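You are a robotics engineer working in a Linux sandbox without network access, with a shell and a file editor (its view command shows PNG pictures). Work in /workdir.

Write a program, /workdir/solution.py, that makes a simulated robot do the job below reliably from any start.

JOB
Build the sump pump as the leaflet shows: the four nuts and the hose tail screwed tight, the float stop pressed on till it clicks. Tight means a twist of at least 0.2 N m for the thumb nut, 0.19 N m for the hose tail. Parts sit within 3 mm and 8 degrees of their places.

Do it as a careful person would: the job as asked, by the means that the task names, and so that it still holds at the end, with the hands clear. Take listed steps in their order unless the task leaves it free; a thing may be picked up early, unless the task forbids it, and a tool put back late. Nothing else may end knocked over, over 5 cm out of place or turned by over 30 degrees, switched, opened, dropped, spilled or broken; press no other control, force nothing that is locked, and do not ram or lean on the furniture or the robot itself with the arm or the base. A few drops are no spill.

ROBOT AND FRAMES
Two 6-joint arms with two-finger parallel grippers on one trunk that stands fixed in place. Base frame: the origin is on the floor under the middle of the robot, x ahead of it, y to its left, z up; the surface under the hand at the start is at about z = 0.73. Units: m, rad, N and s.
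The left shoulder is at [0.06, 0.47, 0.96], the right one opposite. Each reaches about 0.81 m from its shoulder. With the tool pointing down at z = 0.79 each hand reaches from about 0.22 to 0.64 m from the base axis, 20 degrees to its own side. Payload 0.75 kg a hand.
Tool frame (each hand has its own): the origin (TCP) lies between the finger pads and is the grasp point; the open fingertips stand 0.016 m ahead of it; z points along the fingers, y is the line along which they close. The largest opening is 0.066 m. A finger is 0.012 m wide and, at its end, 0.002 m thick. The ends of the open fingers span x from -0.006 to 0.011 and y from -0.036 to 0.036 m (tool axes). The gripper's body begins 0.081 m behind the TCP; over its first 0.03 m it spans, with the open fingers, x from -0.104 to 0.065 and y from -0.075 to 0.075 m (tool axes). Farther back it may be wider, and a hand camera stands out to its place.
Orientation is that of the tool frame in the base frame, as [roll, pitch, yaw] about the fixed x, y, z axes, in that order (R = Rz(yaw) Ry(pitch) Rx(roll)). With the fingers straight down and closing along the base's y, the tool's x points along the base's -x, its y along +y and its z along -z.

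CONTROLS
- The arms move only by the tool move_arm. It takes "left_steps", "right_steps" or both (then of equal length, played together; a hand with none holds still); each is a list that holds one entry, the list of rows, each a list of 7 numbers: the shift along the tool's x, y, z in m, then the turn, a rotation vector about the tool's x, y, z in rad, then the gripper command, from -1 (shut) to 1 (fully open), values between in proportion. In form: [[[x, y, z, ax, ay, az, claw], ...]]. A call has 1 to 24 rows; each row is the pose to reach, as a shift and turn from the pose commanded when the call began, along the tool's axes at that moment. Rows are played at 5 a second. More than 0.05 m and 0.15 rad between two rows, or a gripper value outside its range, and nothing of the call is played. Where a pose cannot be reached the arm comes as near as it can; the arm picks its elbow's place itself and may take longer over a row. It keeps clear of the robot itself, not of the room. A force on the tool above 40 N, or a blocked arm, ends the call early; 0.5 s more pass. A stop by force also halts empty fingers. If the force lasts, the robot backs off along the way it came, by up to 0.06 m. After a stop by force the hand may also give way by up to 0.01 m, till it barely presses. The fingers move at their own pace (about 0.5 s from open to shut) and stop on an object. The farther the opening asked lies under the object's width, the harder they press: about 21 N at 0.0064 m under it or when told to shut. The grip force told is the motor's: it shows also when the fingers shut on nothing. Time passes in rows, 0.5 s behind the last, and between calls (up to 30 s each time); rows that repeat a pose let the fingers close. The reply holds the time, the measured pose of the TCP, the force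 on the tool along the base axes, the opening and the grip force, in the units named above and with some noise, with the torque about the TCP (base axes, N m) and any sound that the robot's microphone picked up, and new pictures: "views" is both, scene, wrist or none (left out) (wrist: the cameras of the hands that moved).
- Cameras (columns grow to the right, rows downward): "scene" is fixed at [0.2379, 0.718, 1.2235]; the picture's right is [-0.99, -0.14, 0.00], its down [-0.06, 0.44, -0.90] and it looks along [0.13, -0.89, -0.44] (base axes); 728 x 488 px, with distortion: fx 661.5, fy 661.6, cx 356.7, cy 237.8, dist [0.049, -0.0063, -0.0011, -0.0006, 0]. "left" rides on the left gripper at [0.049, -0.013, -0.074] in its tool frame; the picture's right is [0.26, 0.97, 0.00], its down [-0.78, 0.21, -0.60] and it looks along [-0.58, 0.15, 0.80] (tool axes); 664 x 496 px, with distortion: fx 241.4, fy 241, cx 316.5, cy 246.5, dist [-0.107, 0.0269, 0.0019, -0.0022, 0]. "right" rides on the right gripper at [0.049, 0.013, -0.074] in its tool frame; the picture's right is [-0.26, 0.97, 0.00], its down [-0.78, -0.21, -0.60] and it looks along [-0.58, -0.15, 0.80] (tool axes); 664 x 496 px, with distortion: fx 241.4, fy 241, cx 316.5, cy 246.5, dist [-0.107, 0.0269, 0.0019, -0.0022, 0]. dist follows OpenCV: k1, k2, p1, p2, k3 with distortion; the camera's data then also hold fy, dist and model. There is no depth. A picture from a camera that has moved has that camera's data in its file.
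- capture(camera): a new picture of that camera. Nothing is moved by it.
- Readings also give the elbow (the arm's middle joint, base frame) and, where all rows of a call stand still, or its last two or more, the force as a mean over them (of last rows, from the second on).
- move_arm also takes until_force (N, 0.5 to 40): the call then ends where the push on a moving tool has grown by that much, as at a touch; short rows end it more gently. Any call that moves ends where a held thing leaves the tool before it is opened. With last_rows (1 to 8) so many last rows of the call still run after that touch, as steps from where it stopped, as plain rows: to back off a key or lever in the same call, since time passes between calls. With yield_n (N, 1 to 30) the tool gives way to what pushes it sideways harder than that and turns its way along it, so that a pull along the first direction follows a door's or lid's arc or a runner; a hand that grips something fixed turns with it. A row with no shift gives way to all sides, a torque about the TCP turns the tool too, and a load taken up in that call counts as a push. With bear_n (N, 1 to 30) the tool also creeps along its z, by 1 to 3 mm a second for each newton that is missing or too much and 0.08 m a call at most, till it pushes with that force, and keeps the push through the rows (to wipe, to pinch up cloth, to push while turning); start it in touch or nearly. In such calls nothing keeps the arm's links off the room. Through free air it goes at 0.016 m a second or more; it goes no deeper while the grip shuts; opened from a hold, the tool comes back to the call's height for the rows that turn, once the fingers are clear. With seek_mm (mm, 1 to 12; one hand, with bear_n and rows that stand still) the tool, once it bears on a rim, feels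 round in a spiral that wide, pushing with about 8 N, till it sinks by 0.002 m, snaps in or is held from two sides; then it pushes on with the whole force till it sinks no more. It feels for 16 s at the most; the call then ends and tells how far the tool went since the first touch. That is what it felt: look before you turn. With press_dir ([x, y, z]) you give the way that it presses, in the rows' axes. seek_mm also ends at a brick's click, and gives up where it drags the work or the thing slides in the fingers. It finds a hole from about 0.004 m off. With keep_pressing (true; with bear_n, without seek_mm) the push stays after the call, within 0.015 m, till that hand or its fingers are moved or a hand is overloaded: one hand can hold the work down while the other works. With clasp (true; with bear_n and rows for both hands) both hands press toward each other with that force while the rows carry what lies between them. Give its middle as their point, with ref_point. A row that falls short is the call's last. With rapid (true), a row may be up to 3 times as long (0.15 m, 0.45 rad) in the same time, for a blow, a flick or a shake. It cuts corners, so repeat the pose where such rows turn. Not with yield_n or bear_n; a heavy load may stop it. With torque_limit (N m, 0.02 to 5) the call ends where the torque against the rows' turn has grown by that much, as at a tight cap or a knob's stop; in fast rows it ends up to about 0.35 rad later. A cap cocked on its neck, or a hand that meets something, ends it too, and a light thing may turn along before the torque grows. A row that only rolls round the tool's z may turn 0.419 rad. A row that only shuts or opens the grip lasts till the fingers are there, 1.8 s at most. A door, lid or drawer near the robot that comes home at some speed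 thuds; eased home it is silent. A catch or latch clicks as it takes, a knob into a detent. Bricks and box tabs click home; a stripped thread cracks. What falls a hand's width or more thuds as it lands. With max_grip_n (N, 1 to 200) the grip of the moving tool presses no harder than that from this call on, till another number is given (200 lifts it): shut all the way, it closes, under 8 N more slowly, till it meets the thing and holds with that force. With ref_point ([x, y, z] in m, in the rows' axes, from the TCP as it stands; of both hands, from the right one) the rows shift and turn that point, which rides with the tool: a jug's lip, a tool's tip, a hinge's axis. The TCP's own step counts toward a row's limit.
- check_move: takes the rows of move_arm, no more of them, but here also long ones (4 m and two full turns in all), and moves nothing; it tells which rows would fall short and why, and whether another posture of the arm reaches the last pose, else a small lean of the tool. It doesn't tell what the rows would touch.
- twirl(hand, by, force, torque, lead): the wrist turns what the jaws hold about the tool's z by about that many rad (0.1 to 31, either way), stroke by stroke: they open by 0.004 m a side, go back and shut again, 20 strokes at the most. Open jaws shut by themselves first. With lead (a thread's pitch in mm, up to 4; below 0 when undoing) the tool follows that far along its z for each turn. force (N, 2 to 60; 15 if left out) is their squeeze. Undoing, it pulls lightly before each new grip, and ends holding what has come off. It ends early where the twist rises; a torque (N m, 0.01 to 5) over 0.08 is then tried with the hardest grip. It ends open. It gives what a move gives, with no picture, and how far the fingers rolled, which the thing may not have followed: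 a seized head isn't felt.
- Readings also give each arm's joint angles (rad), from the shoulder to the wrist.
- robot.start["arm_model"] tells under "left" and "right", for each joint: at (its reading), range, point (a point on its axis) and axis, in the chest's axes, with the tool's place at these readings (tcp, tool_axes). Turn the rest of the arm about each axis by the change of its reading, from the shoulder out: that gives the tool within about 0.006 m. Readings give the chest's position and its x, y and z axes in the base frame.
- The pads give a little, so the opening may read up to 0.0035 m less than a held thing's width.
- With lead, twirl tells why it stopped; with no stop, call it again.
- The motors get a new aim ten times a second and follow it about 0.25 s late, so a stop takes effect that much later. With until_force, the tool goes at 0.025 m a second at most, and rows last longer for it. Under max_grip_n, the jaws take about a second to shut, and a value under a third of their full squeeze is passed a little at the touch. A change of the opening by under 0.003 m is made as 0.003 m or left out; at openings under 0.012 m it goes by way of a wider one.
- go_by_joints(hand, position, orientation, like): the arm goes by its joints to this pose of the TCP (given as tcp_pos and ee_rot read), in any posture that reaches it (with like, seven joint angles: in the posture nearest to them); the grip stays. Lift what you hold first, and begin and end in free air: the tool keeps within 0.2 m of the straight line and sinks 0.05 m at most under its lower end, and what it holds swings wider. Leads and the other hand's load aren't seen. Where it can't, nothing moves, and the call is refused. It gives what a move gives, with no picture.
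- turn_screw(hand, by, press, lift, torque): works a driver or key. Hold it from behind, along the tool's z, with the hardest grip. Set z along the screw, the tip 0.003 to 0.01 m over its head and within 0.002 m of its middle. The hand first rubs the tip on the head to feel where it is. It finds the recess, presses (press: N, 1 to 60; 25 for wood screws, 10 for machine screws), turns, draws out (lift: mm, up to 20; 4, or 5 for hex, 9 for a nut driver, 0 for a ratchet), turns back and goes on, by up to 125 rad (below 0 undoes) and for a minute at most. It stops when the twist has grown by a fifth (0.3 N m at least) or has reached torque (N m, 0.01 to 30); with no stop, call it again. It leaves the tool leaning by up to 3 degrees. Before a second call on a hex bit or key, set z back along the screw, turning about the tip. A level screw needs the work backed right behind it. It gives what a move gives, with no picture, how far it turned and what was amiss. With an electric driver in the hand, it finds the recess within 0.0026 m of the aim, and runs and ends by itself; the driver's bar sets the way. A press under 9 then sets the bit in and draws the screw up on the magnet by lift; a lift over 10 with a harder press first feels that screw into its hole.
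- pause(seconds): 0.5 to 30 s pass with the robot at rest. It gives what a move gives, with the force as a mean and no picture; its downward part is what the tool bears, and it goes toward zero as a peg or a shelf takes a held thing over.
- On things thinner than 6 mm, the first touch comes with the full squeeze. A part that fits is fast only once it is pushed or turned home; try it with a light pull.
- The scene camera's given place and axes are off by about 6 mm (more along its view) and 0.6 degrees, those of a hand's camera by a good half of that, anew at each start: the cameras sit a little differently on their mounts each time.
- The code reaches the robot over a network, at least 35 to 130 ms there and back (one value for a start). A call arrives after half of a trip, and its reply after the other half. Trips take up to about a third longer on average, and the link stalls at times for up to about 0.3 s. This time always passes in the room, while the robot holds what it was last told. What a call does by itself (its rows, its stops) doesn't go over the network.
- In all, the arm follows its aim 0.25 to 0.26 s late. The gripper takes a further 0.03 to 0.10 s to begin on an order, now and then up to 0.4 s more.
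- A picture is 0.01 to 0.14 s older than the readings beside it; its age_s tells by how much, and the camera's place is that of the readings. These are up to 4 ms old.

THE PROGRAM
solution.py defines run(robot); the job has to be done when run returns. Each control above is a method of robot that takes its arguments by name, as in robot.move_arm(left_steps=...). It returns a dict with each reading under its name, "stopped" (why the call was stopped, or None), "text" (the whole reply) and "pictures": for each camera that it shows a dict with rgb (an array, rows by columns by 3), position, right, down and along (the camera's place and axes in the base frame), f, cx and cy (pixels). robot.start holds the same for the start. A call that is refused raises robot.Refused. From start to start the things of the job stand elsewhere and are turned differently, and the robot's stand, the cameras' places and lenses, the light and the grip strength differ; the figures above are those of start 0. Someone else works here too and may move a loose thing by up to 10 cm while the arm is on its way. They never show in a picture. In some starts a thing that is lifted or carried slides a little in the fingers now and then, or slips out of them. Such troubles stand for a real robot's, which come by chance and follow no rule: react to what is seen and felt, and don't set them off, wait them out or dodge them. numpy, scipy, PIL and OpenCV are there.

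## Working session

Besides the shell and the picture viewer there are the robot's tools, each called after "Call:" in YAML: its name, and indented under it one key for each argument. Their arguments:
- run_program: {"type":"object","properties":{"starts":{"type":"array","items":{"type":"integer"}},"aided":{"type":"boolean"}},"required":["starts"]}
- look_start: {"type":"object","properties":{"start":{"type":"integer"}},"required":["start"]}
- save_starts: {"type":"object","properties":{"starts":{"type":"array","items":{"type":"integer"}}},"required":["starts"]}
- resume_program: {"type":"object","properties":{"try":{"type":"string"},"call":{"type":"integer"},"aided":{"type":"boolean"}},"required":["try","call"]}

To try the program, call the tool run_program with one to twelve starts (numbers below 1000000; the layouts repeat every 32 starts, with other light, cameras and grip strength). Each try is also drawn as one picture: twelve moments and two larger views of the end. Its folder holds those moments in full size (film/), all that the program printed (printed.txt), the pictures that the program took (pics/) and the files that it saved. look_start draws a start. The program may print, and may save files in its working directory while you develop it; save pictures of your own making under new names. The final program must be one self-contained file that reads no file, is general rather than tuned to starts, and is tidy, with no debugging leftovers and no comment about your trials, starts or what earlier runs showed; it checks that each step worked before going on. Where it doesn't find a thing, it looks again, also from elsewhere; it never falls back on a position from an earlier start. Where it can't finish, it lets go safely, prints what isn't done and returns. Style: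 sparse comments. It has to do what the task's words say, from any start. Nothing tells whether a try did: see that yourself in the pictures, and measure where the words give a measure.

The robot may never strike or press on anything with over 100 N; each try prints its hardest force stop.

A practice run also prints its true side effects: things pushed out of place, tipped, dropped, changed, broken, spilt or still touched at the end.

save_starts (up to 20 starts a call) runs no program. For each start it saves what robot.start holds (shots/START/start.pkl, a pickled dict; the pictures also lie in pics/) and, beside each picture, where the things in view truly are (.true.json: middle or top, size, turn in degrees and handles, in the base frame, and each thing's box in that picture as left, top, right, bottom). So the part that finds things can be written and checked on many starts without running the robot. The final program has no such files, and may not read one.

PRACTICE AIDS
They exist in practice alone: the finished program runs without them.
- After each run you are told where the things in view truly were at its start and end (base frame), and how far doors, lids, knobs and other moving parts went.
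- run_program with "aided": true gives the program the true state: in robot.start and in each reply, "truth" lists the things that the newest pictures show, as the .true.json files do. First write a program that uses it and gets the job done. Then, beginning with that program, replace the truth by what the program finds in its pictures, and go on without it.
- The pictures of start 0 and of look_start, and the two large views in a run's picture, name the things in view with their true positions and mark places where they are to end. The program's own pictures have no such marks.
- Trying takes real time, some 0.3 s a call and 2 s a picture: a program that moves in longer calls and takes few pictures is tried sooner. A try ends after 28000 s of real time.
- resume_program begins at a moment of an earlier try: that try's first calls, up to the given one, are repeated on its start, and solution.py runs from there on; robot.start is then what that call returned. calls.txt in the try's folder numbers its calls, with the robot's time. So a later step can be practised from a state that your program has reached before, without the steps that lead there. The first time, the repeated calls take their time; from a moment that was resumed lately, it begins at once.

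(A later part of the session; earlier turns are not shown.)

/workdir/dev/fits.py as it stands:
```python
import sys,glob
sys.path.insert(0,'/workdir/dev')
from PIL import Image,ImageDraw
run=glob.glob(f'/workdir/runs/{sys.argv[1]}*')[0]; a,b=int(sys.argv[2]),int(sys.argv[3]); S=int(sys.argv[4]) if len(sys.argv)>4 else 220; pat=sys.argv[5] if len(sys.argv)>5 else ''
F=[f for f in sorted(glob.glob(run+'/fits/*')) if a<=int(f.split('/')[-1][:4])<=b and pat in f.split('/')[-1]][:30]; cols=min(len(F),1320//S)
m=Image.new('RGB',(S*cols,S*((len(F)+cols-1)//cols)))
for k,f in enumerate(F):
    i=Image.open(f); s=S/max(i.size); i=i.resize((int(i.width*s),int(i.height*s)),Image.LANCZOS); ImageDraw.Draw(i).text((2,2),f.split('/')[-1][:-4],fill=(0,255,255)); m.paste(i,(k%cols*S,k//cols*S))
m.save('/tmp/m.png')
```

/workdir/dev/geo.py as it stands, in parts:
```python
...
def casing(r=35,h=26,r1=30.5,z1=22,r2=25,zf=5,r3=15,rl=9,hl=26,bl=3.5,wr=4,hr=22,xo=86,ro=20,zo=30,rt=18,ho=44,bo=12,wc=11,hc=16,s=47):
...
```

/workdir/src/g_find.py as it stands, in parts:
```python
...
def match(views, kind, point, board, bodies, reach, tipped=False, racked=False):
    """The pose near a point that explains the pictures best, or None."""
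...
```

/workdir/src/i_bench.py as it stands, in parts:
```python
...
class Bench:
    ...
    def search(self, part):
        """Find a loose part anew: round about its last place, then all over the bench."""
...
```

Call:
run_program:
  starts: [34,36,37,40,43,44,45,47,55,56,59,61]
  aided: true

```text
start 34: the program ran to its end; ended at 1886 s after 1219 calls; force stops 0; side effects: none; picture: runs/041_start34/film.png
truly, at the start (base frame, m): pump foot middle [0.455, -0.077, 0.794], turned -90.0 degrees; inlet screen middle [0.316, 0.13, 0.748], turned -170.0 degrees; ceramic shaft middle [0.6, -0.021, 0.779], turned -90.0 degrees; thrust bush middle [0.558, -0.257, 0.746], turned -138.0 degrees; pump casing middle [0.56, 0.194, 0.764], turned -90.0 degrees; impeller middle [0.458, -0.317, 0.764], turned -38.0 degrees; casing seal middle [0.595, -0.231, 0.754], turned -90.0 degrees; pump motor middle [0.588, -0.447, 0.781], turned -12.0 degrees; stud washer middle [0.455, 0.09, 0.751], turned -90.0 degrees; stud washer middle [0.455, 0.142, 0.751], turned -90.0 degrees; stud washer middle [0.4, 0.09, 0.751], turned -90.0 degrees; stud washer middle [0.4, 0.142, 0.751], turned -90.0 degrees; check valve middle [0.678, 0.201, 0.737], turned -95.0 degrees; switch float middle [0.475, -0.451, 0.76], turned 76.0 degrees; thumb nut middle [0.589, -0.054, 0.749], turned 83.0 degrees; thumb nut middle [0.314, -0.056, 0.739], turned 118.0 degrees
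truly, at the end (base frame, m): pump foot middle [0.431, -0.096, 0.794], turned -94.0 degrees; inlet screen middle [0.43, -0.101, 0.762], turned -160.0 degrees; pump casing middle [0.43, -0.126, 0.794], turned -94.0 degrees; pump motor middle [0.431, -0.101, 0.835], turned -94.0 degrees; stud washer middle [0.388, -0.051, 0.803], turned -109.0 degrees; stud washer middle [0.381, -0.144, 0.803], turned 26.0 degrees; stud washer middle [0.474, -0.152, 0.803], turned -3.0 degrees; stud washer middle [0.481, -0.058, 0.803], turned 72.0 degrees; check valve middle [0.426, -0.189, 0.809], turned 20.0 degrees; switch float middle [0.439, -0.003, 0.78], turned 164.0 degrees; thumb nut middle [0.381, -0.144, 0.811], turned -25.0 degrees; thumb nut middle [0.481, -0.057, 0.811], turned 153.0 degrees; thumb nut middle [0.474, -0.151, 0.811], turned 22.0 degrees; thumb nut middle [0.388, -0.05, 0.811], turned -10.0 degrees; hose tail middle [0.425, -0.189, 0.828], turned 31.0 degrees; float stop middle [0.438, -0.003, 0.845], turned 30.0 degrees
The pump is built.

start 36: the program ran to its end; ended at 2154 s after 1324 calls; force stops 0; side effects: none; picture: runs/041_start36/film.png
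truly, at the start (base frame, m): pump foot middle [0.453, 0.025, 0.794], turned -90.0 degrees; inlet screen middle [0.598, 0.15, 0.75], turned -90.0 degrees; ceramic shaft middle [0.598, 0.08, 0.779], turned -90.0 degrees; thrust bush middle [0.526, 0.171, 0.746], turned 131.0 degrees; pump casing middle [0.565, 0.292, 0.764], turned 108.0 degrees; impeller middle [0.324, 0.067, 0.764], turned 19.0 degrees; casing seal middle [0.593, -0.13, 0.754], turned -90.0 degrees; pump motor middle [0.573, -0.303, 0.781], turned 81.0 degrees; stud washer middle [0.453, 0.192, 0.751], turned -90.0 degrees; stud washer middle [0.453, 0.244, 0.751], turned -90.0 degrees; stud washer middle [0.398, 0.192, 0.751], turned -90.0 degrees; stud washer middle [0.398, 0.244, 0.751], turned -90.0 degrees; check valve middle [0.289, 0.154, 0.737], turned -78.0 degrees; switch float middle [0.284, -0.332, 0.751], turned 87.0 degrees; thumb nut middle [0.324, -0.062, 0.749], turned -24.0 degrees; thumb nut middle [0.507, -0.188, 0.749], turned -52.0 degrees
truly, at the end (base frame, m): pump foot middle [0.452, 0.029, 0.794], turned -91.0 degrees; pump casing middle [0.451, -0.001, 0.794], turned -91.0 degrees; pump motor middle [0.451, 0.024, 0.835], turned -91.0 degrees; check valve middle [0.45, -0.064, 0.809], turned 34.0 degrees; switch float middle [0.454, 0.122, 0.78], turned 138.0 degrees; thumb nut middle [0.404, -0.022, 0.811], turned -54.0 degrees; thumb nut middle [0.406, 0.072, 0.811], turned 174.0 degrees; thumb nut middle [0.498, -0.023, 0.811], turned -107.0 degrees; thumb nut middle [0.5, 0.071, 0.811], turned 53.0 degrees; hose tail middle [0.45, -0.064, 0.828], turned -111.0 degrees; float stop middle [0.453, 0.122, 0.845], turned -22.0 degrees
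The pump is built.

start 37: the program ran to its end; ended at 656 s after 375 calls; force stops 0; side effects: none; picture: runs/041_start37/film.png
truly, at the start (base frame, m): pump foot middle [0.453, -0.175, 0.794], turned -90.0 degrees; inlet screen middle [0.329, -0.089, 0.75], turned 39.0 degrees; ceramic shaft middle [0.598, -0.12, 0.779], turned -90.0 degrees; thrust bush middle [0.601, -0.328, 0.746], turned 19.0 degrees; pump casing middle [0.558, 0.095, 0.764], turned -90.0 degrees; impeller middle [0.617, -0.18, 0.764], turned 38.0 degrees; casing seal middle [0.593, -0.33, 0.754], turned -90.0 degrees; pump motor middle [0.596, -0.506, 0.781], turned -93.0 degrees; stud washer middle [0.453, -0.008, 0.751], turned -90.0 degrees; stud washer middle [0.453, 0.044, 0.751], turned -90.0 degrees; stud washer middle [0.398, -0.008, 0.751], turned -90.0 degrees; stud washer middle [0.398, 0.044, 0.751], turned -90.0 degrees; check valve middle [0.401, 0.181, 0.759], turned -103.0 degrees; switch float middle [0.434, -0.615, 0.751], turned -2.0 degrees; thumb nut middle [0.551, -0.212, 0.749], turned -106.0 degrees; thumb nut middle [0.627, -0.266, 0.749], turned -88.0 degrees
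truly, at the end (base frame, m): pump foot middle [0.453, -0.175, 0.794], turned -90.0 degrees; inlet screen middle [0.452, -0.18, 0.762], turned 24.0 degrees; ceramic shaft middle [0.453, -0.18, 0.795], turned -90.0 degrees; thrust bush middle [0.433, -0.182, 0.781], turned -152.0 degrees; pump casing middle [0.558, 0.095, 0.764], turned -90.0 degrees; impeller middle [0.617, -0.18, 0.764], turned 38.0 degrees; casing seal middle [0.603, -0.328, 0.754], turned -87.0 degrees; pump motor middle [0.596, -0.506, 0.781], turned -93.0 degrees; stud washer middle [0.453, -0.008, 0.751], turned -90.0 degrees; stud washer middle [0.453, 0.044, 0.751], turned -90.0 degrees; stud washer middle [0.398, -0.008, 0.751], turned -90.0 degrees; stud washer middle [0.398, 0.044, 0.751], turned -90.0 degrees; check valve middle [0.401, 0.181, 0.759], turned -103.0 degrees; switch float middle [0.434, -0.615, 0.751], turned -2.0 degrees; thumb nut middle [0.551, -0.212, 0.749], turned -106.0 degrees; thumb nut middle [0.627, -0.266, 0.749], turned -88.0 degrees
abort trouble375

start 40: the program ran to its end; ended at 1622 s after 1062 calls; force stops 0; side effects: none; picture: runs/041_start40/film.png
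truly, at the start (base frame, m): pump foot middle [0.361, -0.008, 0.794], turned -175.0 degrees; inlet screen middle [0.356, 0.122, 0.75], turned 129.0 degrees; ceramic shaft middle [0.548, 0.08, 0.779], turned -90.0 degrees; thrust bush middle [0.588, 0.06, 0.746], turned 162.0 degrees; pump casing middle [0.57, 0.348, 0.764], turned -140.0 degrees; impeller middle [0.282, -0.196, 0.764], turned -73.0 degrees; casing seal middle [0.543, -0.13, 0.754], turned -90.0 degrees; pump motor middle [0.529, -0.31, 0.781], turned -74.0 degrees; stud washer middle [0.403, 0.192, 0.751], turned -90.0 degrees; stud washer middle [0.403, 0.244, 0.751], turned -90.0 degrees; stud washer middle [0.348, 0.192, 0.751], turned -90.0 degrees; stud washer middle [0.348, 0.244, 0.751], turned -90.0 degrees; check valve middle [0.246, 0.122, 0.737], turned -43.0 degrees; switch float middle [0.369, -0.325, 0.76], turned -135.0 degrees; thumb nut middle [0.568, -0.017, 0.749], turned 127.0 degrees; thumb nut middle [0.448, 0.124, 0.749], turned 17.0 degrees
truly, at the end (base frame, m): pump foot middle [0.361, -0.007, 0.794], turned -175.0 degrees; pump casing middle [0.331, -0.01, 0.794], turned -175.0 degrees; pump motor middle [0.355, -0.007, 0.835], turned -175.0 degrees; stud washer middle [0.399, 0.043, 0.803], turned 170.0 degrees; switch float middle [0.453, 0.002, 0.78], turned -144.0 degrees; thumb nut middle [0.305, 0.036, 0.811], turned 101.0 degrees; thumb nut middle [0.398, 0.044, 0.811], turned -77.0 degrees; thumb nut middle [0.313, -0.058, 0.811], turned 113.0 degrees; hose tail middle [0.268, -0.015, 0.828], turned -102.0 degrees; float stop middle [0.453, 0.001, 0.845], turned -174.0 degrees
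The pump is built.

start 43: the program ran to its end; ended at 1743 s after 1099 calls; force stops 0; side effects: none; picture: runs/041_start43/film.png
truly, at the start (base frame, m): pump foot middle [0.357, -0.027, 0.794], turned 70.0 degrees; inlet screen middle [0.517, 0.17, 0.75], turned 90.0 degrees; ceramic shaft middle [0.592, 0.024, 0.779], turned -90.0 degrees; thrust bush middle [0.355, -0.229, 0.746], turned 11.0 degrees; pump casing middle [0.587, 0.318, 0.764], turned -92.0 degrees; impeller middle [0.604, -0.107, 0.764], turned -10.0 degrees; casing seal middle [0.587, -0.186, 0.754], turned -90.0 degrees; pump motor middle [0.625, -0.322, 0.781], turned 177.0 degrees; stud washer middle [0.447, 0.136, 0.751], turned -90.0 degrees; stud washer middle [0.447, 0.188, 0.751], turned -90.0 degrees; stud washer middle [0.392, 0.136, 0.751], turned -90.0 degrees; stud washer middle [0.392, 0.188, 0.751], turned -90.0 degrees; check valve middle [0.363, 0.314, 0.759], turned 141.0 degrees; switch float middle [0.512, -0.137, 0.76], turned -90.0 degrees; thumb nut middle [0.456, -0.446, 0.741], turned 40.0 degrees; thumb nut middle [0.303, -0.384, 0.743], turned 88.0 degrees
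truly, at the end (base frame, m): pump foot middle [0.357, -0.025, 0.794], turned 71.0 degrees; inlet screen middle [0.359, -0.021, 0.762], turned 56.0 degrees; pump casing middle [0.366, 0.003, 0.794], turned 71.0 degrees; pump motor middle [0.359, -0.02, 0.835], turned 71.0 degrees; stud washer middle [0.33, 0.04, 0.803], turned -124.0 degrees; stud washer middle [0.299, -0.049, 0.803], turned 176.0 degrees; check valve middle [0.387, 0.062, 0.809], turned 123.0 degrees; switch float middle [0.512, -0.137, 0.76], turned -90.0 degrees; thumb nut middle [0.418, 0.008, 0.811], turned 65.0 degrees; thumb nut middle [0.299, -0.049, 0.811], turned 168.0 degrees; thumb nut middle [0.33, 0.039, 0.811], turned -114.0 degrees; hose tail middle [0.332, 0.153, 0.766], turned -141.0 degrees; float stop middle [0.501, -0.05, 0.75], turned -127.0 degrees; sump pump board middle [0.477, -0.036, 0.742], turned -90.0 degrees
abort trouble1099

start 44: the program ran to its end; ended at 451 s after 254 calls; force stops 0; side effects: sp casing is still touched; picture: runs/041_start44/film.png
truly, at the start (base frame, m): pump foot middle [0.494, 0.006, 0.794], turned -91.0 degrees; inlet screen middle [0.643, 0.127, 0.75], turned -91.0 degrees; ceramic shaft middle [0.641, 0.057, 0.779], turned -91.0 degrees; thrust bush middle [0.637, -0.267, 0.746], turned -176.0 degrees; pump casing middle [0.631, 0.326, 0.764], turned -151.0 degrees; impeller middle [0.629, -0.012, 0.764], turned -3.0 degrees; casing seal middle [0.63, -0.153, 0.754], turned -91.0 degrees; pump motor middle [0.538, -0.316, 0.781], turned 85.0 degrees; stud washer middle [0.499, 0.173, 0.751], turned -91.0 degrees; stud washer middle [0.5, 0.224, 0.751], turned -91.0 degrees; stud washer middle [0.444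, 0.174, 0.751], turned -91.0 degrees; stud washer middle [0.445, 0.226, 0.751], turned -91.0 degrees; check valve middle [0.471, 0.377, 0.759], turned 91.0 degrees; switch float middle [0.362, -0.28, 0.76], turned 113.0 degrees; thumb nut middle [0.447, -0.217, 0.749], turned 139.0 degrees; thumb nut middle [0.538, -0.179, 0.749], turned -117.0 degrees
truly, at the end (base frame, m): pump foot middle [0.494, 0.006, 0.794], turned -91.0 degrees; inlet screen middle [0.495, 0.0, 0.762], turned -122.0 degrees; ceramic shaft middle [0.495, 0.002, 0.795], turned -100.0 degrees; thrust bush middle [0.495, 0.001, 0.776], turned 151.0 degrees; pump casing middle [0.436, 0.042, 0.981], turned 7.0 degrees; impeller middle [0.629, -0.012, 0.764], turned -3.0 degrees; casing seal middle [0.63, -0.153, 0.754], turned -91.0 degrees; pump motor middle [0.538, -0.316, 0.781], turned 85.0 degrees; stud washer middle [0.499, 0.172, 0.751], turned -91.0 degrees; stud washer middle [0.5, 0.224, 0.751], turned -91.0 degrees; stud washer middle [0.444, 0.174, 0.751], turned -91.0 degrees; stud washer middle [0.445, 0.226, 0.751], turned -91.0 degrees; check valve middle [0.471, 0.377, 0.759], turned 91.0 degrees; switch float middle [0.362, -0.28, 0.76], turned 113.0 degrees; thumb nut middle [0.447, -0.217, 0.749], turned 139.0 degrees; thumb nut middle [0.538, -0.179, 0.749], turned -117.0 degrees
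abort trouble254

start 45: the program ran to its end; ended at 1781 s after 1111 calls; force stops 0; side effects: none; picture: runs/041_start45/film.png
truly, at the start (base frame, m): pump foot middle [0.506, -0.16, 0.794], turned 83.0 degrees; inlet screen middle [0.362, 0.051, 0.747], turned 116.0 degrees; ceramic shaft middle [0.648, -0.12, 0.779], turned -90.0 degrees; thrust bush middle [0.571, 0.034, 0.746], turned -166.0 degrees; pump casing middle [0.661, 0.17, 0.764], turned 50.0 degrees; impeller middle [0.377, -0.254, 0.764], turned 48.0 degrees; casing seal middle [0.643, -0.33, 0.754], turned -90.0 degrees; pump motor middle [0.683, -0.477, 0.781], turned 163.0 degrees; stud washer middle [0.503, -0.008, 0.751], turned -90.0 degrees; stud washer middle [0.503, 0.044, 0.751], turned -90.0 degrees; stud washer middle [0.448, -0.008, 0.751], turned -90.0 degrees; stud washer middle [0.448, 0.044, 0.751], turned -90.0 degrees; check valve middle [0.363, -0.127, 0.747], turned -13.0 degrees; switch float middle [0.528, -0.541, 0.76], turned 52.0 degrees; thumb nut middle [0.381, -0.418, 0.749], turned -127.0 degrees; thumb nut middle [0.437, -0.471, 0.749], turned -93.0 degrees
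truly, at the end (base frame, m): pump foot middle [0.481, -0.171, 0.794], turned 94.0 degrees; inlet screen middle [0.482, -0.166, 0.762], turned -9.0 degrees; pump casing middle [0.479, -0.142, 0.794], turned 94.0 degrees; pump motor middle [0.481, -0.166, 0.835], turned 94.0 degrees; stud washer middle [0.437, -0.217, 0.803], turned -101.0 degrees; stud washer middle [0.524, -0.116, 0.803], turned -145.0 degrees; stud washer middle [0.431, -0.122, 0.803], turned -131.0 degrees; switch float middle [0.488, -0.264, 0.78], turned 116.0 degrees; thumb nut middle [0.437, -0.216, 0.811], turned -173.0 degrees; thumb nut middle [0.43, -0.123, 0.811], turned -2.0 degrees; thumb nut middle [0.524, -0.116, 0.811], turned -52.0 degrees; thumb nut middle [0.531, -0.21, 0.811], turned -52.0 degrees; hose tail middle [0.475, -0.079, 0.828], turned 83.0 degrees; float stop middle [0.488, -0.264, 0.845], turned 179.0 degrees; sump pump board middle [0.533, -0.18, 0.742], turned -90.0 degrees
The pump is built.

start 47: the program ran to its end; ended at 1261 s after 760 calls; force stops 0; side effects: none; picture: runs/041_start47/film.png
truly, at the start (base frame, m): pump foot middle [0.453, -0.075, 0.794], turned -90.0 degrees; inlet screen middle [0.597, 0.05, 0.75], turned -90.0 degrees; ceramic shaft middle [0.597, -0.02, 0.779], turned -90.0 degrees; thrust bush middle [0.623, 0.116, 0.746], turned -13.0 degrees; pump casing middle [0.485, 0.294, 0.764], turned 116.0 degrees; impeller middle [0.306, -0.3, 0.759], turned -155.0 degrees; casing seal middle [0.593, -0.23, 0.754], turned -90.0 degrees; pump motor middle [0.66, -0.386, 0.779], turned 76.0 degrees; stud washer middle [0.452, 0.092, 0.751], turned -90.0 degrees; stud washer middle [0.452, 0.144, 0.751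], turned -90.0 degrees; stud washer middle [0.397, 0.091, 0.751], turned -90.0 degrees; stud washer middle [0.397, 0.143, 0.751], turned -90.0 degrees; check valve middle [0.35, 0.139, 0.759], turned -180.0 degrees; switch float middle [0.348, -0.388, 0.76], turned 114.0 degrees; thumb nut middle [0.365, -0.451, 0.749], turned -6.0 degrees; thumb nut middle [0.329, -0.222, 0.749], turned -98.0 degrees
truly, at the end (base frame, m): pump foot middle [0.426, -0.097, 0.794], turned -89.0 degrees; inlet screen middle [0.427, -0.103, 0.762], turned -44.0 degrees; ceramic shaft middle [0.427, -0.103, 0.795], turned 170.0 degrees; pump casing middle [0.427, -0.128, 0.794], turned -89.0 degrees; impeller middle [0.428, -0.103, 0.803], turned -111.0 degrees; casing seal middle [0.428, -0.102, 0.795], turned -135.0 degrees; pump motor middle [0.66, -0.386, 0.779], turned 76.0 degrees; stud washer middle [0.452, 0.092, 0.751], turned -90.0 degrees; stud washer middle [0.452, 0.144, 0.751], turned -90.0 degrees; stud washer middle [0.397, 0.091, 0.751], turned -90.0 degrees; stud washer middle [0.397, 0.143, 0.751], turned -90.0 degrees; check valve middle [0.35, 0.139, 0.759], turned -180.0 degrees; switch float middle [0.348, -0.388, 0.76], turned 114.0 degrees; thumb nut middle [0.365, -0.451, 0.749], turned -6.0 degrees; thumb nut middle [0.329, -0.222, 0.749], turned -98.0 degrees; thumb nut middle [0.513, -0.271, 0.749], turned -131.0 degrees
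abort trouble760

start 55: the program ran to its end; ended at 1926 s after 1249 calls; force stops 0; side effects: none; picture: runs/041_start55/film.png
truly, at the start (base frame, m): pump foot middle [0.46, -0.102, 0.794], turned 10.0 degrees; inlet screen middle [0.627, 0.102, 0.75], turned -17.0 degrees; ceramic shaft middle [0.648, 0.03, 0.779], turned -90.0 degrees; thrust bush middle [0.381, 0.105, 0.746], turned -31.0 degrees; pump casing middle [0.645, 0.303, 0.764], turned 129.0 degrees; impeller middle [0.659, -0.057, 0.764], turned 99.0 degrees; casing seal middle [0.643, -0.18, 0.754], turned -90.0 degrees; pump motor middle [0.63, -0.317, 0.781], turned 0.0 degrees; stud washer middle [0.503, 0.142, 0.751], turned -90.0 degrees; stud washer middle [0.503, 0.194, 0.751], turned -90.0 degrees; stud washer middle [0.448, 0.142, 0.751], turned -90.0 degrees; stud washer middle [0.448, 0.194, 0.751], turned -90.0 degrees; check valve middle [0.54, 0.132, 0.759], turned 47.0 degrees; switch float middle [0.355, -0.232, 0.753], turned -15.0 degrees; thumb nut middle [0.436, -0.444, 0.743], turned -178.0 degrees; thumb nut middle [0.418, -0.354, 0.749], turned -179.0 degrees
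truly, at the end (base frame, m): pump foot middle [0.443, -0.124, 0.793], turned -3.0 degrees; pump casing middle [0.473, -0.125, 0.793], turned -3.0 degrees; pump motor middle [0.447, -0.123, 0.833], turned -3.0 degrees; stud washer middle [0.497, -0.079, 0.802], turned 132.0 degrees; stud washer middle [0.404, -0.075, 0.801], turned -77.0 degrees; check valve middle [0.535, -0.128, 0.809], turned -13.0 degrees; switch float middle [0.353, -0.232, 0.753], turned -13.0 degrees; thumb nut middle [0.493, -0.174, 0.811], turned 73.0 degrees; thumb nut middle [0.404, -0.075, 0.809], turned -104.0 degrees; thumb nut middle [0.498, -0.08, 0.811], turned -15.0 degrees; thumb nut middle [0.399, -0.169, 0.809], turned -2.0 degrees; hose tail middle [0.536, -0.128, 0.828], turned -16.0 degrees; float stop middle [0.529, -0.391, 0.75], turned 153.0 degrees; sump pump board middle [0.533, -0.03, 0.742], turned -90.0 degrees; sump pump leaflet middle [0.821, -0.109, 0.863], turned -91.0 degrees
abort trouble1249

start 56: the program ran to its end; ended at 916 s after 538 calls; force stops 0; side effects: none; picture: runs/041_start56/film.png
truly, at the start (base frame, m): pump foot middle [0.491, 0.035, 0.794], turned -91.0 degrees; inlet screen middle [0.637, 0.159, 0.75], turned -91.0 degrees; ceramic shaft middle [0.637, 0.089, 0.779], turned -91.0 degrees; thrust bush middle [0.353, -0.166, 0.738], turned -91.0 degrees; pump casing middle [0.65, 0.376, 0.764], turned -61.0 degrees; impeller middle [0.631, -0.031, 0.764], turned -91.0 degrees; casing seal middle [0.63, -0.121, 0.754], turned -91.0 degrees; pump motor middle [0.657, -0.29, 0.781], turned 50.0 degrees; stud washer middle [0.493, 0.202, 0.751], turned -91.0 degrees; stud washer middle [0.493, 0.254,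 0.751], turned -91.0 degrees; stud washer middle [0.438, 0.203, 0.751], turned -91.0 degrees; stud washer middle [0.438, 0.255, 0.751], turned -91.0 degrees; check valve middle [0.372, 0.244, 0.759], turned -53.0 degrees; switch float middle [0.49, -0.18, 0.76], turned -90.0 degrees; thumb nut middle [0.487, -0.241, 0.749], turned -158.0 degrees; thumb nut middle [0.378, -0.088, 0.749], turned 12.0 degrees
truly, at the end (base frame, m): pump foot middle [0.491, 0.035, 0.794], turned -91.0 degrees; ceramic shaft middle [0.492, 0.03, 0.795], turned -101.0 degrees; pump casing middle [0.491, 0.005, 0.794], turned -91.0 degrees; impeller middle [0.492, 0.03, 0.803], turned -133.0 degrees; casing seal middle [0.496, 0.028, 0.796], turned -111.0 degrees; pump motor middle [0.657, -0.29, 0.781], turned 50.0 degrees; stud washer middle [0.438, 0.255, 0.751], turned -91.0 degrees; check valve middle [0.372, 0.244, 0.759], turned -53.0 degrees; switch float middle [0.49, -0.18, 0.76], turned -90.0 degrees; thumb nut middle [0.487, -0.241, 0.749], turned -158.0 degrees; thumb nut middle [0.378, -0.088, 0.749], turned 12.0 degrees; thumb nut middle [0.445, -0.307, 0.749], turned -4.0 degrees; thumb nut middle [0.5, -0.128, 0.749], turned 64.0 degrees; hose tail middle [0.381, 0.372, 0.766], turned -4.0 degrees; float stop middle [0.384, 0.054, 0.75], turned -75.0 degrees
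abort trouble538

start 59: the program ran to its end; ended at 702 s after 406 calls; force stops 1, the hardest at 40 N; side effects: sp rotor on the floor; sp nut2 on the floor; picture: runs/041_start59/film.png
truly, at the start (base frame, m): pump foot middle [0.386, 0.036, 0.793], turned -175.0 degrees; inlet screen middle [0.597, 0.106, 0.75], turned -90.0 degrees; ceramic shaft middle [0.597, 0.036, 0.779], turned -90.0 degrees; thrust bush middle [0.507, -0.124, 0.746], turned -112.0 degrees; pump casing middle [0.497, 0.37, 0.764], turned -92.0 degrees; impeller middle [0.431, -0.087, 0.764], turned -180.0 degrees; casing seal middle [0.592, -0.174, 0.754], turned -90.0 degrees; pump motor middle [0.495, -0.432, 0.78], turned 41.0 degrees; stud washer middle [0.452, 0.149, 0.751], turned -90.0 degrees; stud washer middle [0.452, 0.201, 0.751], turned -90.0 degrees; stud washer middle [0.397, 0.149, 0.751], turned -90.0 degrees; stud washer middle [0.397, 0.201, 0.751], turned -90.0 degrees; check valve middle [0.349, 0.158, 0.759], turned 0.0 degrees; switch float middle [0.521, -0.177, 0.76], turned -21.0 degrees; thumb nut middle [0.651, -0.32, 0.739], turned -9.0 degrees; thumb nut middle [0.307, -0.204, 0.743], turned 94.0 degrees
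truly, at the end (base frame, m): pump foot middle [0.386, 0.036, 0.793], turned -175.0 degrees; inlet screen middle [0.382, 0.035, 0.761], turned -99.0 degrees; ceramic shaft middle [0.381, 0.036, 0.793], turned -174.0 degrees; thrust bush middle [0.344, -0.086, 0.746], turned -127.0 degrees; pump casing middle [0.497, 0.37, 0.764], turned -92.0 degrees; impeller middle [0.004, -0.334, 0.022], turned 13.0 degrees; casing seal middle [0.592, -0.173, 0.754], turned -90.0 degrees; pump motor middle [0.495, -0.432, 0.78], turned 41.0 degrees; stud washer middle [0.452, 0.149, 0.751], turned -90.0 degrees; stud washer middle [0.452, 0.201, 0.751], turned -90.0 degrees; stud washer middle [0.397, 0.149, 0.751], turned -90.0 degrees; stud washer middle [0.397, 0.201, 0.751], turned -90.0 degrees; check valve middle [0.349, 0.158, 0.759], turned 0.0 degrees; switch float middle [0.521, -0.177, 0.76], turned -21.0 degrees; thumb nut middle [0.652, -0.32, 0.739], turned -10.0 degrees; thumb nut middle [0.313, -0.352, 0.742], turned -162.0 degrees
/workdir/src/j_handling.py:106: RuntimeWarning: invalid value encountered in multiply
  rest = np.minimum(on.min(0), hope) * (np.arange(len(stops)) != 1)
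abort trouble406

start 61: the program ran to its end; ended at 2160 s after 1387 calls; force stops 0; side effects: none; picture: runs/041_start61/film.png
truly, at the start (base frame, m): pump foot middle [0.403, -0.09, 0.794], turned -90.0 degrees; inlet screen middle [0.528, 0.026, 0.75], turned -176.0 degrees; ceramic shaft middle [0.548, -0.034, 0.779], turned -90.0 degrees; thrust bush middle [0.286, 0.053, 0.746], turned -123.0 degrees; pump casing middle [0.528, 0.232, 0.764], turned -19.0 degrees; impeller middle [0.287, -0.107, 0.764], turned -173.0 degrees; casing seal middle [0.544, -0.244, 0.754], turned -90.0 degrees; pump motor middle [0.514, -0.38, 0.781], turned -90.0 degrees; stud washer middle [0.402, 0.077, 0.751], turned -90.0 degrees; stud washer middle [0.402, 0.129, 0.751], turned -90.0 degrees; stud washer middle [0.347, 0.077, 0.751], turned -90.0 degrees; stud washer middle [0.347, 0.129, 0.751], turned -90.0 degrees; check valve middle [0.236, 0.227, 0.737], turned 82.0 degrees; switch float middle [0.444, -0.249, 0.76], turned -110.0 degrees; thumb nut middle [0.606, -0.36, 0.739], turned 23.0 degrees; thumb nut middle [0.263, -0.018, 0.739], turned 144.0 degrees
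truly, at the end (base frame, m): pump foot middle [0.403, -0.089, 0.794], turned -90.0 degrees; inlet screen middle [0.403, -0.094, 0.762], turned 169.0 degrees; pump casing middle [0.403, -0.12, 0.794], turned -90.0 degrees; pump motor middle [0.403, -0.095, 0.835], turned -90.0 degrees; stud washer middle [0.45, -0.047, 0.803], turned -155.0 degrees; stud washer middle [0.357, -0.047, 0.803], turned -105.0 degrees; stud washer middle [0.356, -0.14, 0.803], turned -118.0 degrees; stud washer middle [0.45, -0.141, 0.803], turned -74.0 degrees; check valve middle [0.403, -0.184, 0.809], turned 116.0 degrees; switch float middle [0.403, 0.003, 0.78], turned -140.0 degrees; thumb nut middle [0.356, -0.141, 0.811], turned -32.0 degrees; thumb nut middle [0.45, -0.047, 0.811], turned -123.0 degrees; thumb nut middle [0.45, -0.141, 0.811], turned -32.0 degrees; thumb nut middle [0.356, -0.047, 0.811], turned 119.0 degrees; hose tail middle [0.403, -0.183, 0.828], turned 30.0 degrees; float stop middle [0.404, 0.004, 0.845], turned -155.0 degrees
The pump is built.
```

```bash
cd /workdir; python3 dev/sum.py 041 | sed 's/the //g' | cut -c1-900
```

```text
041_start34 last 18stop@1218 t1880 real3026 cpu90 | 01screen@149:w 04impeller@291:T240(impeller is not where it was),insp245,w 07washer@423:w,w,T399(stud washer does not go in),w,w 11nut@621:4/41/-0.3 12nut@729:4/40/-0.8 13nut@863:4/59/-0.8 14nut@968:4/40/0.2 15valve@1049:NOPLAN,T974(no way was found to move check valve),R,w 16tail@1135:R,4/10/-0.1 18stop@1218:h1213(snap) | 
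041_start36 last 18stop@1323 t2150 real3241 cpu116 | 06motor@345:T321(pump motor has to be aimed anew),w 07washer@409:R,w 08washer@439:w 11nut@601:!585,T585(right arm: stopped in row 4 (right hand): held thing l),0/1/-0.1 12nut@728:!615,T615(left arm: stopped in row 10 (left hand): held thing le),w,4/38/0.5 13nut@849:R,3/31/-0.3 14nut@1060:insp857,insp862,w,4/58/-0.3 15valve@1126:R 16tail@1194:3/11/-0.4 17float@1269:R 18stop@1323:w,h1322(snap) | 
041_start37 last 01screen@125 t207 real270 cpu20 |  | T138(fingers missed thrust bush),T158(right arm cannot reach a pose),T163(thrust bush has to be aimed anew),w,w,chk,chk,T197(thrust bush fell off),T199(thrust bush is not where it was),insp203,T253(thrust bush is not where it was),insp258,insp305,insp309,T316(thrust bush is not where it was),insp322,T375(thrust bush is not where it was),ABORT
041_start40 last 18stop@1061 t1617 real2726 cpu81 | 00shaft@90:w 02bush@173:T143(left arm cannot reach a pose) 03casing@216:w 04impeller@263:w 09washer@416:chk 11nut@547:4/38/-0.2 12nut@648:3/36/0.0 13nut@747:4/37/-0.3 14nut@848:4/38/-0.8 15valve@917:R,w 16tail@982:4/10/0.3 18stop@1061:h1057(snap) | 
041_start43 last 15valve@1088 t1712 real2695 cpu93 | 00shaft@90:w,w 02bush@203:T169(thrust bush does not go in),T173(thrust bush has to be aimed anew) 03casing@361:w,w,T237(pump casing does not go in),w,w,T262(pump casing does not go in),w,w,T282(pump casing does not go in),w,w,T304(pump casing does not go in),w,w,T326(pump casing does not go in),w,w 04impeller@420:insp365 06motor@493:w,w 07washer@523:w 08washer@586:R,w,w 11nut@749:4/38/-0.9 12nut@850:4/39/-0.2 13nut@940:0/35/-0.0 14nut@1055:4/40/-0.7 | T1099(hose tail is not where it was),ABORT
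041_start44 last 02bush@200 t315 real456 cpu39 | 02bush@200:R | T217(pump was not seen well),T222(pump was not seen well),T227(pump was not seen well),T233(pump was not seen well),T239(pump was not seen well),T244(pump was not seen well),T249(pump was not seen well),T254(pump was not seen well),ABORT
041_start45 last 18stop@1110 t1777 real2679 cpu79 | 02bush@225:R 11nut@609:4/38/-0.5 12nut@717:4/40/0.5 13nut@821:4/38/0.5 14nut@927:4/38/-0.2 16tail@1026:4/10/-0.3 18stop@1110:h1105(snap) | 
041_start47 last 05seal@324 t461 real675 cpu30 | 00shaft@106:w 02bush@186:w,w 04impeller@291:w,w,T261(impeller does not go in) | insp333,insp352,insp394,T394(pump motor was not found),insp413,insp455,T455(pump motor was not found),insp474,insp516,T516(pump motor was not found),insp535,insp577,T577(pump motor was not found),insp596,insp638,T638(pump motor was not found),insp657,insp699,T699(pump motor was not found),insp718,insp760,T760(pump motor was not found),ABORT
041_start55 last 15valve@1148 t1761 real2946 cpu94 | 03casing@251:R 04impeller@294:w 05seal@330:w 06motor@399:!349,T349(right arm: stopped in row 10 (right hand): held thing ),w 07washer@447:w,w,T428(stud washer does not go in),w 08washer@491:T461(stud washer has to be aimed anew),T467(pump was not seen well),w,w 10washer@585:R 11nut@751:4/84/-0.7 12nut@849:4/37/0.0 13nut@950:4/38/-0.6 14nut@1088:w,4/47/-0.9 15valve@1148:R | R,!1227,T1227(right arm: stopped in row 1 (right hand): held thing l),T1233(pump was not seen well),!1243,T1243(right arm: stopped in row 16 (right hand): held thing ),T1249(pump was not seen well),ABORT
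041_start56 last 04impeller@273 t431 real559 cpu27 | 02bush@189:w 03casing@232:T204(pump casing has to be aimed anew) | T300(casing seal does not go in),!310,T310(right arm: stopped in row 1 (right hand): held thing l),T358(casing seal was not found),T403(casing seal was not found),T448(casing seal was not found),T493(casing seal was not found),T538(casing seal was not found),ABORT
041_start59 last 01screen@133 t232 real323 cpu25 | 00shaft@92:w,w | T145(thrust bush is not seen in fingers),R,!173,T173(right arm: stopped in row 1 (right hand): force on the),NOPLAN,T187(impeller is not seen in fingers),R,NOPLAN,R,NOPLAN,T234(impeller is not seen in fingers),R,NOPLAN,NOPLAN,T260(no way was found to move thrust bush),insp260,insp262,insp264,insp274,insp274,insp306,insp308,insp308,T308(thrust bush was not found),insp312,insp312,insp322,insp322,insp354,h357(thud, thud,),T359(thrust bush is not where it was),insp363,insp365,insp365,insp373,insp373,insp406,insp406,insp406,T406(thrust bush was not found),ABORT
041_start61 last 18stop@1386 t2155 real3315 cpu132 | 01screen@124:w 02bush@199:T161(thrust bush does not go in),T164(thrust bush has to be aimed anew) 03casing@249:w,w,w,w 07washer@391:w 09washer@448:w 10washer@536:NOPLAN,R,T479(stud washer is not where it was),insp486,T492(stud washer is not where it was),insp496,insp500,w 11nut@632:4/38/-0.4 12nut@743:4/40/-0.9 13nut@860:w,4/36/-0.2 14nut@972:4/40/0.2 15valve@1244:R,R,R,R,R,T1113(check valve could not be brought to its place),R,R,R,!1204,T1204(right arm: out of reach),w,w 16tail@1308:4/11/-0.3 18stop@1386:h1382(snap) | 
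```

```bash
cd /workdir && cat > dev/lg.py <<'EOF'
import sys,re,glob
run=glob.glob(f'/workdir/runs/{sys.argv[1]}')[0]; a,b=int(sys.argv[2]),int(sys.argv[3]); pat=sys.argv[4] if len(sys.argv)>4 else ''
for l in open(run+'/log.txt'):
    m=re.match(r'\[(\d+)\]\s+(.*)',l)
    if m and a<=int(m[1])<=b and 'checkpoint trouble' not in l and re.search(pat,m[2]):
        t=re.sub(r'\b(pump|thrust|ceramic|inlet|stud|thumb|check|hose|switch|the|casing(?= seal)) ','',m[2]); t=re.sub(r'(?<![\d.])0\.(\d)',r'.\1',t).replace('-0.,','0,').replace('-0.]','0]').replace('0.,','0,').replace(', ',',').replace('| err','e')
        t=re.sub(r' yaw \S+','',t) if 'foot' in t else t
        print(m[1],t[:170])
EOF
python3 dev/lg.py 041_start37 125 200; python3 dev/fits.py 041_start37 125 200 220 bush
```

```text
125 see foot .67 600 col .97 [-.3,.3,-.1] [-.1,0,-.1] e -1.6,-2.2,.1 tilt .6/0
125 see screen .86 182 col .99 [-.9,.4,-.2] [-.2,-.1,0] e -1.9,-2.2,.3 tilt .4/0
125 CHECK screen True [-.9,.4,-.2] [-.2,-.1,0]
125 checkpoint 01screen call 125 t 206.90 real 270 cpu 20
125 PLAN bush 1.5 direct take right 1.3 at [598.6,-328.6,740.9] grasp 0 lean 0 w 17 put right .2 at [451.2,-182.,771.2] grasp 0 lean 1 w 17
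127 see bush .66 55 col .94 [.3,-.5,-.9] [.1,.1,0.] e -1.9,-.3,-1.5 tilt .1/0
130 see bush .63 78 col .86 [-.3,-.1,.4] [.6,.5,0] e -1.8,-.5,-1.1 tilt .9/0
133 at [-.5,-6.1,-9.2]
134 grip .00 16.80 25.20
138 TROUBLE fingers missed bush
143 found bush .67 [598.6,-329.5,744.2] .19 False e -2.4,-.5,-1.8 tilt .2/0
143 PLAN bush 1.6 direct take right 1.3 at [598.7,-329.5,739.7] grasp 0 lean 0 w 17 put right .2 at [451.2,-182.,771.2] grasp 0 lean 1 w 17
146 see bush .68 54 col .94 [.2,0,0] [.1,-.1,0] e -2.4,-.3,-1.9 tilt .2/0
149 see bush .62 78 col .88 [-.2,0,.6] [.5,.3,0.] e -2.3,-.5,-1.3 tilt .4/0
152 at [-.2,-1.2,-1.7]
153 grip 15.60 16.80 32.50
155 see bush .33 49 col .74 [-1.,-.9,-.2] [-.4,1.,-.1] e 2.4,-1.5,-2.4 tilt 1.1/1
155 see bush .58 51 col .47 [-8.2,-.5,-3.6] [.8,69.6,.5] e 2.0,-4.6,-8.7 tilt 69.7/1
155 PLAN bush 1.3 direct take - put right 1.3 at [451.2,-182.,771.2] grasp 69 lean 69 w 16
158 see bush .53 47 col .38 [0,.5,1.] [1.,-.5,.1] e 5.1,-7.9,-4.4 tilt 2.2/70
158 see foot .63 183 col .94 [1.5,.2,.1] [.1,.4,.3] e -1.8,-3.7,.1 tilt .4/0
158 see shaft .70 42 col .98 [.1,0,-.1] [1.,-.2,0.] e -2.4,-3.6,-.6 tilt 1.1/0
158 TROUBLE right arm cannot reach a pose
158 PLAN bush 2.1 direct take - put right 2.1 at [451.,-183.4,771.3] grasp 69 lean 70 w 16
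160 see bush .49 51 col .40 [.4,.1,0.] [-.7,-.4,.2] e 4.6,-8.1,-4.0 tilt 1.3/71
160 see foot .65 368 col .95 [.2,-.1,.5] [-.1,.4,0.] e -1.7,-3.8,.5 tilt .4/0
160 see shaft .73 79 col .99 [.1,0,0.] [-.5,.1,0.] e -1.5,-4.0,-.0 tilt .8/0
163 see bush .30 41 col .33 [.3,-.2,.2] [0,-1.4,-.1] e 5.1,-8.6,-4.0 tilt .8/69
163 see bush .54 64 col .92 [12.8,1.1,12.2] [-9.6,-88.8,6.] e 13.3,-7.2,3.4 tilt 88.5/69
163 see foot .66 436 col .96 [0,-.2,.2] [-.1,0,-.3] e -1.8,-3.8,.7 tilt .5/0
163 see shaft .75 69 col .99 [.3,0,.1] [0,.1,0] e -1.6,-4.2,.3 tilt .9/0
163 TROUBLE bush has to be aimed anew
164 PLAN bush .2 direct take - put right .2 at [451.2,-183.7,771.9] grasp 21 lean 21 w 16
167 see bush .58 62 col .92 [-.1,.2,.3] [.2,.4,0.] e 2.4,-2.8,-14.6 tilt 1.5/21
167 see foot .72 431 col .96 [-2.1,.5,.3] [-.3,.4,.1] e -1.3,-1.7,.3 tilt .5/0
167 see shaft .50 15 col .99 [0,-.1,0] [.1,-.1,0.] e -1.4,-1.6,-.3 tilt .3/0
170 see bush .59 62 col .94 [0,-.2,.3] [-.3,-.1,0] e 2.1,-3.1,-14.9 tilt .9/20
170 see foot .76 293 col .96 [.4,-.5,.1] [0,-.1,-.1] e -1.7,-2.0,.4 tilt .4/0
170 see shaft .26 5 col .58 [-.1,.1,0.] [-.2,-.2,0.] e -1.3,-1.9,-.2 tilt 1.0/0
173 start [.3,-.1,64.8] [0,-.1,-.1]
174 lower 61.77 [-.5,-.1,62.8] [.9,-.7,.5]
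175 lower 58.77 [-1.5,-.1,59.5] [.2,.3,-.3]
176 lower 55.77 [-1.6,-.3,55.3] [-1.6,-1.2,1.3]
177 lower 52.77 [1.8,-.2,52.8] [-4.4,-2.4,-.2]
178 lower 52.30 [2.1,-.2,52.7] [-2.7,-3.3,-.4]
179 lower 47.71 [.9,-.5,47.5] [3.4,1.2,8.0]
180 lower 42.71 [1.4,.4,47.5] [1.5,1.2,9.7]
181 wiggle 1.50 [3.,-.7,47.5] [.0,-.4,5.9]
182 lower 42.55 [2.6,-1.4,47.7] [.4,.4,6.1]
183 wiggle 3.00 [1.4,-.7,47.6] [-2.0,-1.5,2.5]
184 lower 42.59 [1.3,0,47.4] [1.4,.5,10.1]
185 see bush .55 58 col .98 [-.2,.2,.1] [.2,.4,0.] e 2.7,-2.8,-14.4 tilt 1.2/20
185 left -4.76 [1.,.2,47.5] [.3,0,0]
189 see foot .73 337 col .96 [-.2,.2,-.1] [0,0,0] e -1.6,-1.8,.2 tilt .4/0
189 see bush .29 35 col .00 [1.6,-1.8,-.1] [.3,0,0] e 20.7,-.6,-5.2 tilt 1.2/90
189 CHECK bush False [1.6,-1.8,-.1] [.3,0,0]
191 see foot .69 451 col .96 [-.3,-.2,.2] [-.3,.4,.1] e -1.7,-1.5,.2 tilt .5/0
191 see bush .30 40 col .00 [.2,.4,1.1] [-.1,.2,0] e 18.2,1.0,-4.0 tilt 1.0/90
191 CHECK bush False [.2,.4,1.1] [-.1,.2,0]
193 found bush .52 [554.3,-212.8,750.1] 90.31 True e 121.3,-30.8,-30.9 tilt 90.3/90
197 found bush .47 [557.9,-216.6,750.8] 88.48 True e 124.9,-34.6,-30.2 tilt 88.5/90
197 TROUBLE bush fell off
197 PLAN bush 21.5 relay take right 1.1 at [562.3,-216.1,750.9] grasp 75 lean 17 w 17 put right .1 at [352.,-29.5,750.4] grasp 75 lean 15 w 17
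199 see bush .40 11 col .91 [-7.,8.1,6.9] [2.3,0,0] e 117.4,-27.4,-37.4 tilt 91.5/90
199 TROUBLE bush is not where it was
```

View /tmp/m.png

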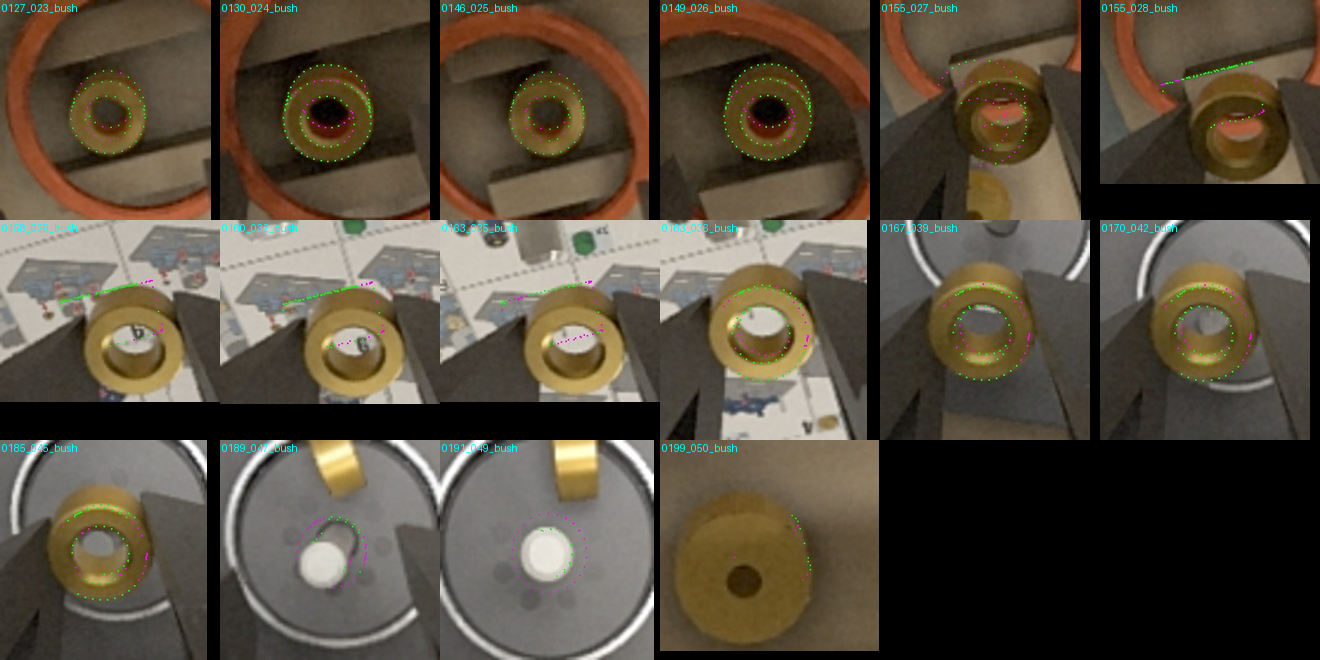

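```bash
cd /workdir && python3 dev/lg.py 041_start59 133 188; python3 dev/fits.py 041_start59 133 188 220
```

```text
133 see foot .62 517 col .95 [.1,.2,0.] [-.1,0,0.] e -4.4,-1.6,-1.8 tilt .9/1
133 see screen .83 175 col .99 [.5,-.3,-.4] [-.1,.1,0] e -4.9,-1.4,-1.8 tilt .8/1
133 CHECK screen True [.5,-.3,-.4] [-.1,.1,0]
133 checkpoint 01screen call 133 t 231.80 real 323 cpu 25
133 PLAN bush 1.1 direct take right .5 at [502.5,-121.4,741.] grasp 5 lean 5 w 17 put right .5 at [376.9,34.1,768.3] grasp 5 lean 6 w 17
137 see bush .52 55 col .98 [1.2,-3.7,-1.6] [.2,.3,0] e -1.0,.8,-2.0 tilt .2/0
139 see bush .65 79 col .98 [.5,-.6,-.2] [.7,1.,0.] e -.1,.7,-2.2 tilt 1.5/0
142 at [-4.2,-1.,-6.4]
143 grip 15.00 16.80 33.20
145 see bush .24 67 col .64 [.3,-1.1,-.1] [-.1,.6,.1] e -3.3,5.1,-3.5 tilt 2.8/1
145 see bush .36 106 col .62 [-13.2,-1.,12.3] [-5.4,60.6,1.6] e -10.2,-1.2,7.0 tilt 62.7/1
145 TROUBLE bush is not seen in fingers
146 PLAN bush 14.3 relay take - put right .1 at [340.1,-81.9,742.] grasp 6 lean 6 w 15
150 lower 24.29 [-1.3,.5,23.5] [-2.4,-2.9,.3]
151 lower 20.29 [-2.7,-.8,19.2] [1.3,.5,1.2]
152 lower 16.29 [-1.9,.2,15.2] [-2.4,-1.7,1.2]
153 lower 12.29 [-1.,.5,11.5] [-.8,-3.4,.1]
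154 lower 8.29 [-1.1,.3,7.3] [-1.1,-1.0,1.2]
155 lower 4.29 [-1.5,.1,2.9] [-1.9,-2.9,-.2]
156 lower .29 [-2.9,-1.1,-2.1] [.3,.5,1.0]
157 lower -3.71 [-1.5,.2,-3.7] [-1.9,-4.0,4.2]
158 lower -7.71 [2.4,2.1,-3.6] [-3.8,-5.6,8.0]
159 lower -11.71 [3.5,2.8,-3.6] [-1.9,-.6,17.8]
164 see bush .74 55 col .98 [1.3,-1.1,-3.6] [.5,.5,0.] e -2.2,-3.2,-3.1 tilt .7/0
164 PLAN bush 1.9 direct take right 1.3 at [341.7,-82.2,738.4] grasp 5 lean 4 w 17 put right .5 at [376.9,34.1,768.3] grasp 5 lean 6 w 17
166 see bush .80 55 col .98 [0,-1.3,-3.2] [.3,0,0.] e -1.9,-4.5,-6.3 tilt 1.0/0
169 see bush .74 79 col .98 [.5,-1.4,1.5] [.4,.2,0.] e -1.1,-5.7,-4.8 tilt 1.4/0
172 at [-2.2,.1,-8.]
173 !! right stopped in row 1 (right hand): force on tool passed its limit at 40 N (readings are from after stop); commanded pose is now measured one
173 TROUBLE right arm: stopped in row 1 (right hand): force on tool passed its limit at 40 N (readings are from after stop); commanded pose is now measured one
175 PLAN bush None
175 PLAN impeller 14.4 relay take right .1 at [422.4,-87.1,741.9] grasp 0 lean 1 w 25 put right .1 at [460.1,-83.8,742.] grasp 0 lean 0 w 25
178 see impeller .77 120 col .90 [3.3,-4.7,-1.2] [0,-.3,0] e -2.9,.2,-1.4 tilt .7/0
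181 see impeller .77 171 col .91 [.1,-.8,-.4] [0,0,0.] e -2.2,-.1,-1.8 tilt .7/0
184 at [.5,-.4,2.3]
185 grip 23.80 24.80 33.10
187 see impeller .21 147 col .84 [0,-.4,.9] [.4,.5,0.] e -6.5,-.3,-2.7 tilt 1.1/0
187 see impeller .30 152 col .91 [3.6,-.3,15.] [-.2,-31.2,0.] e -10.6,-7.2,8.2 tilt 31.5/0
187 TROUBLE impeller is not seen in fingers
187 PLAN impeller 14.3 relay take - put right .1 at [430.1,-83.3,742.] grasp 1 lean 1 w 24
```

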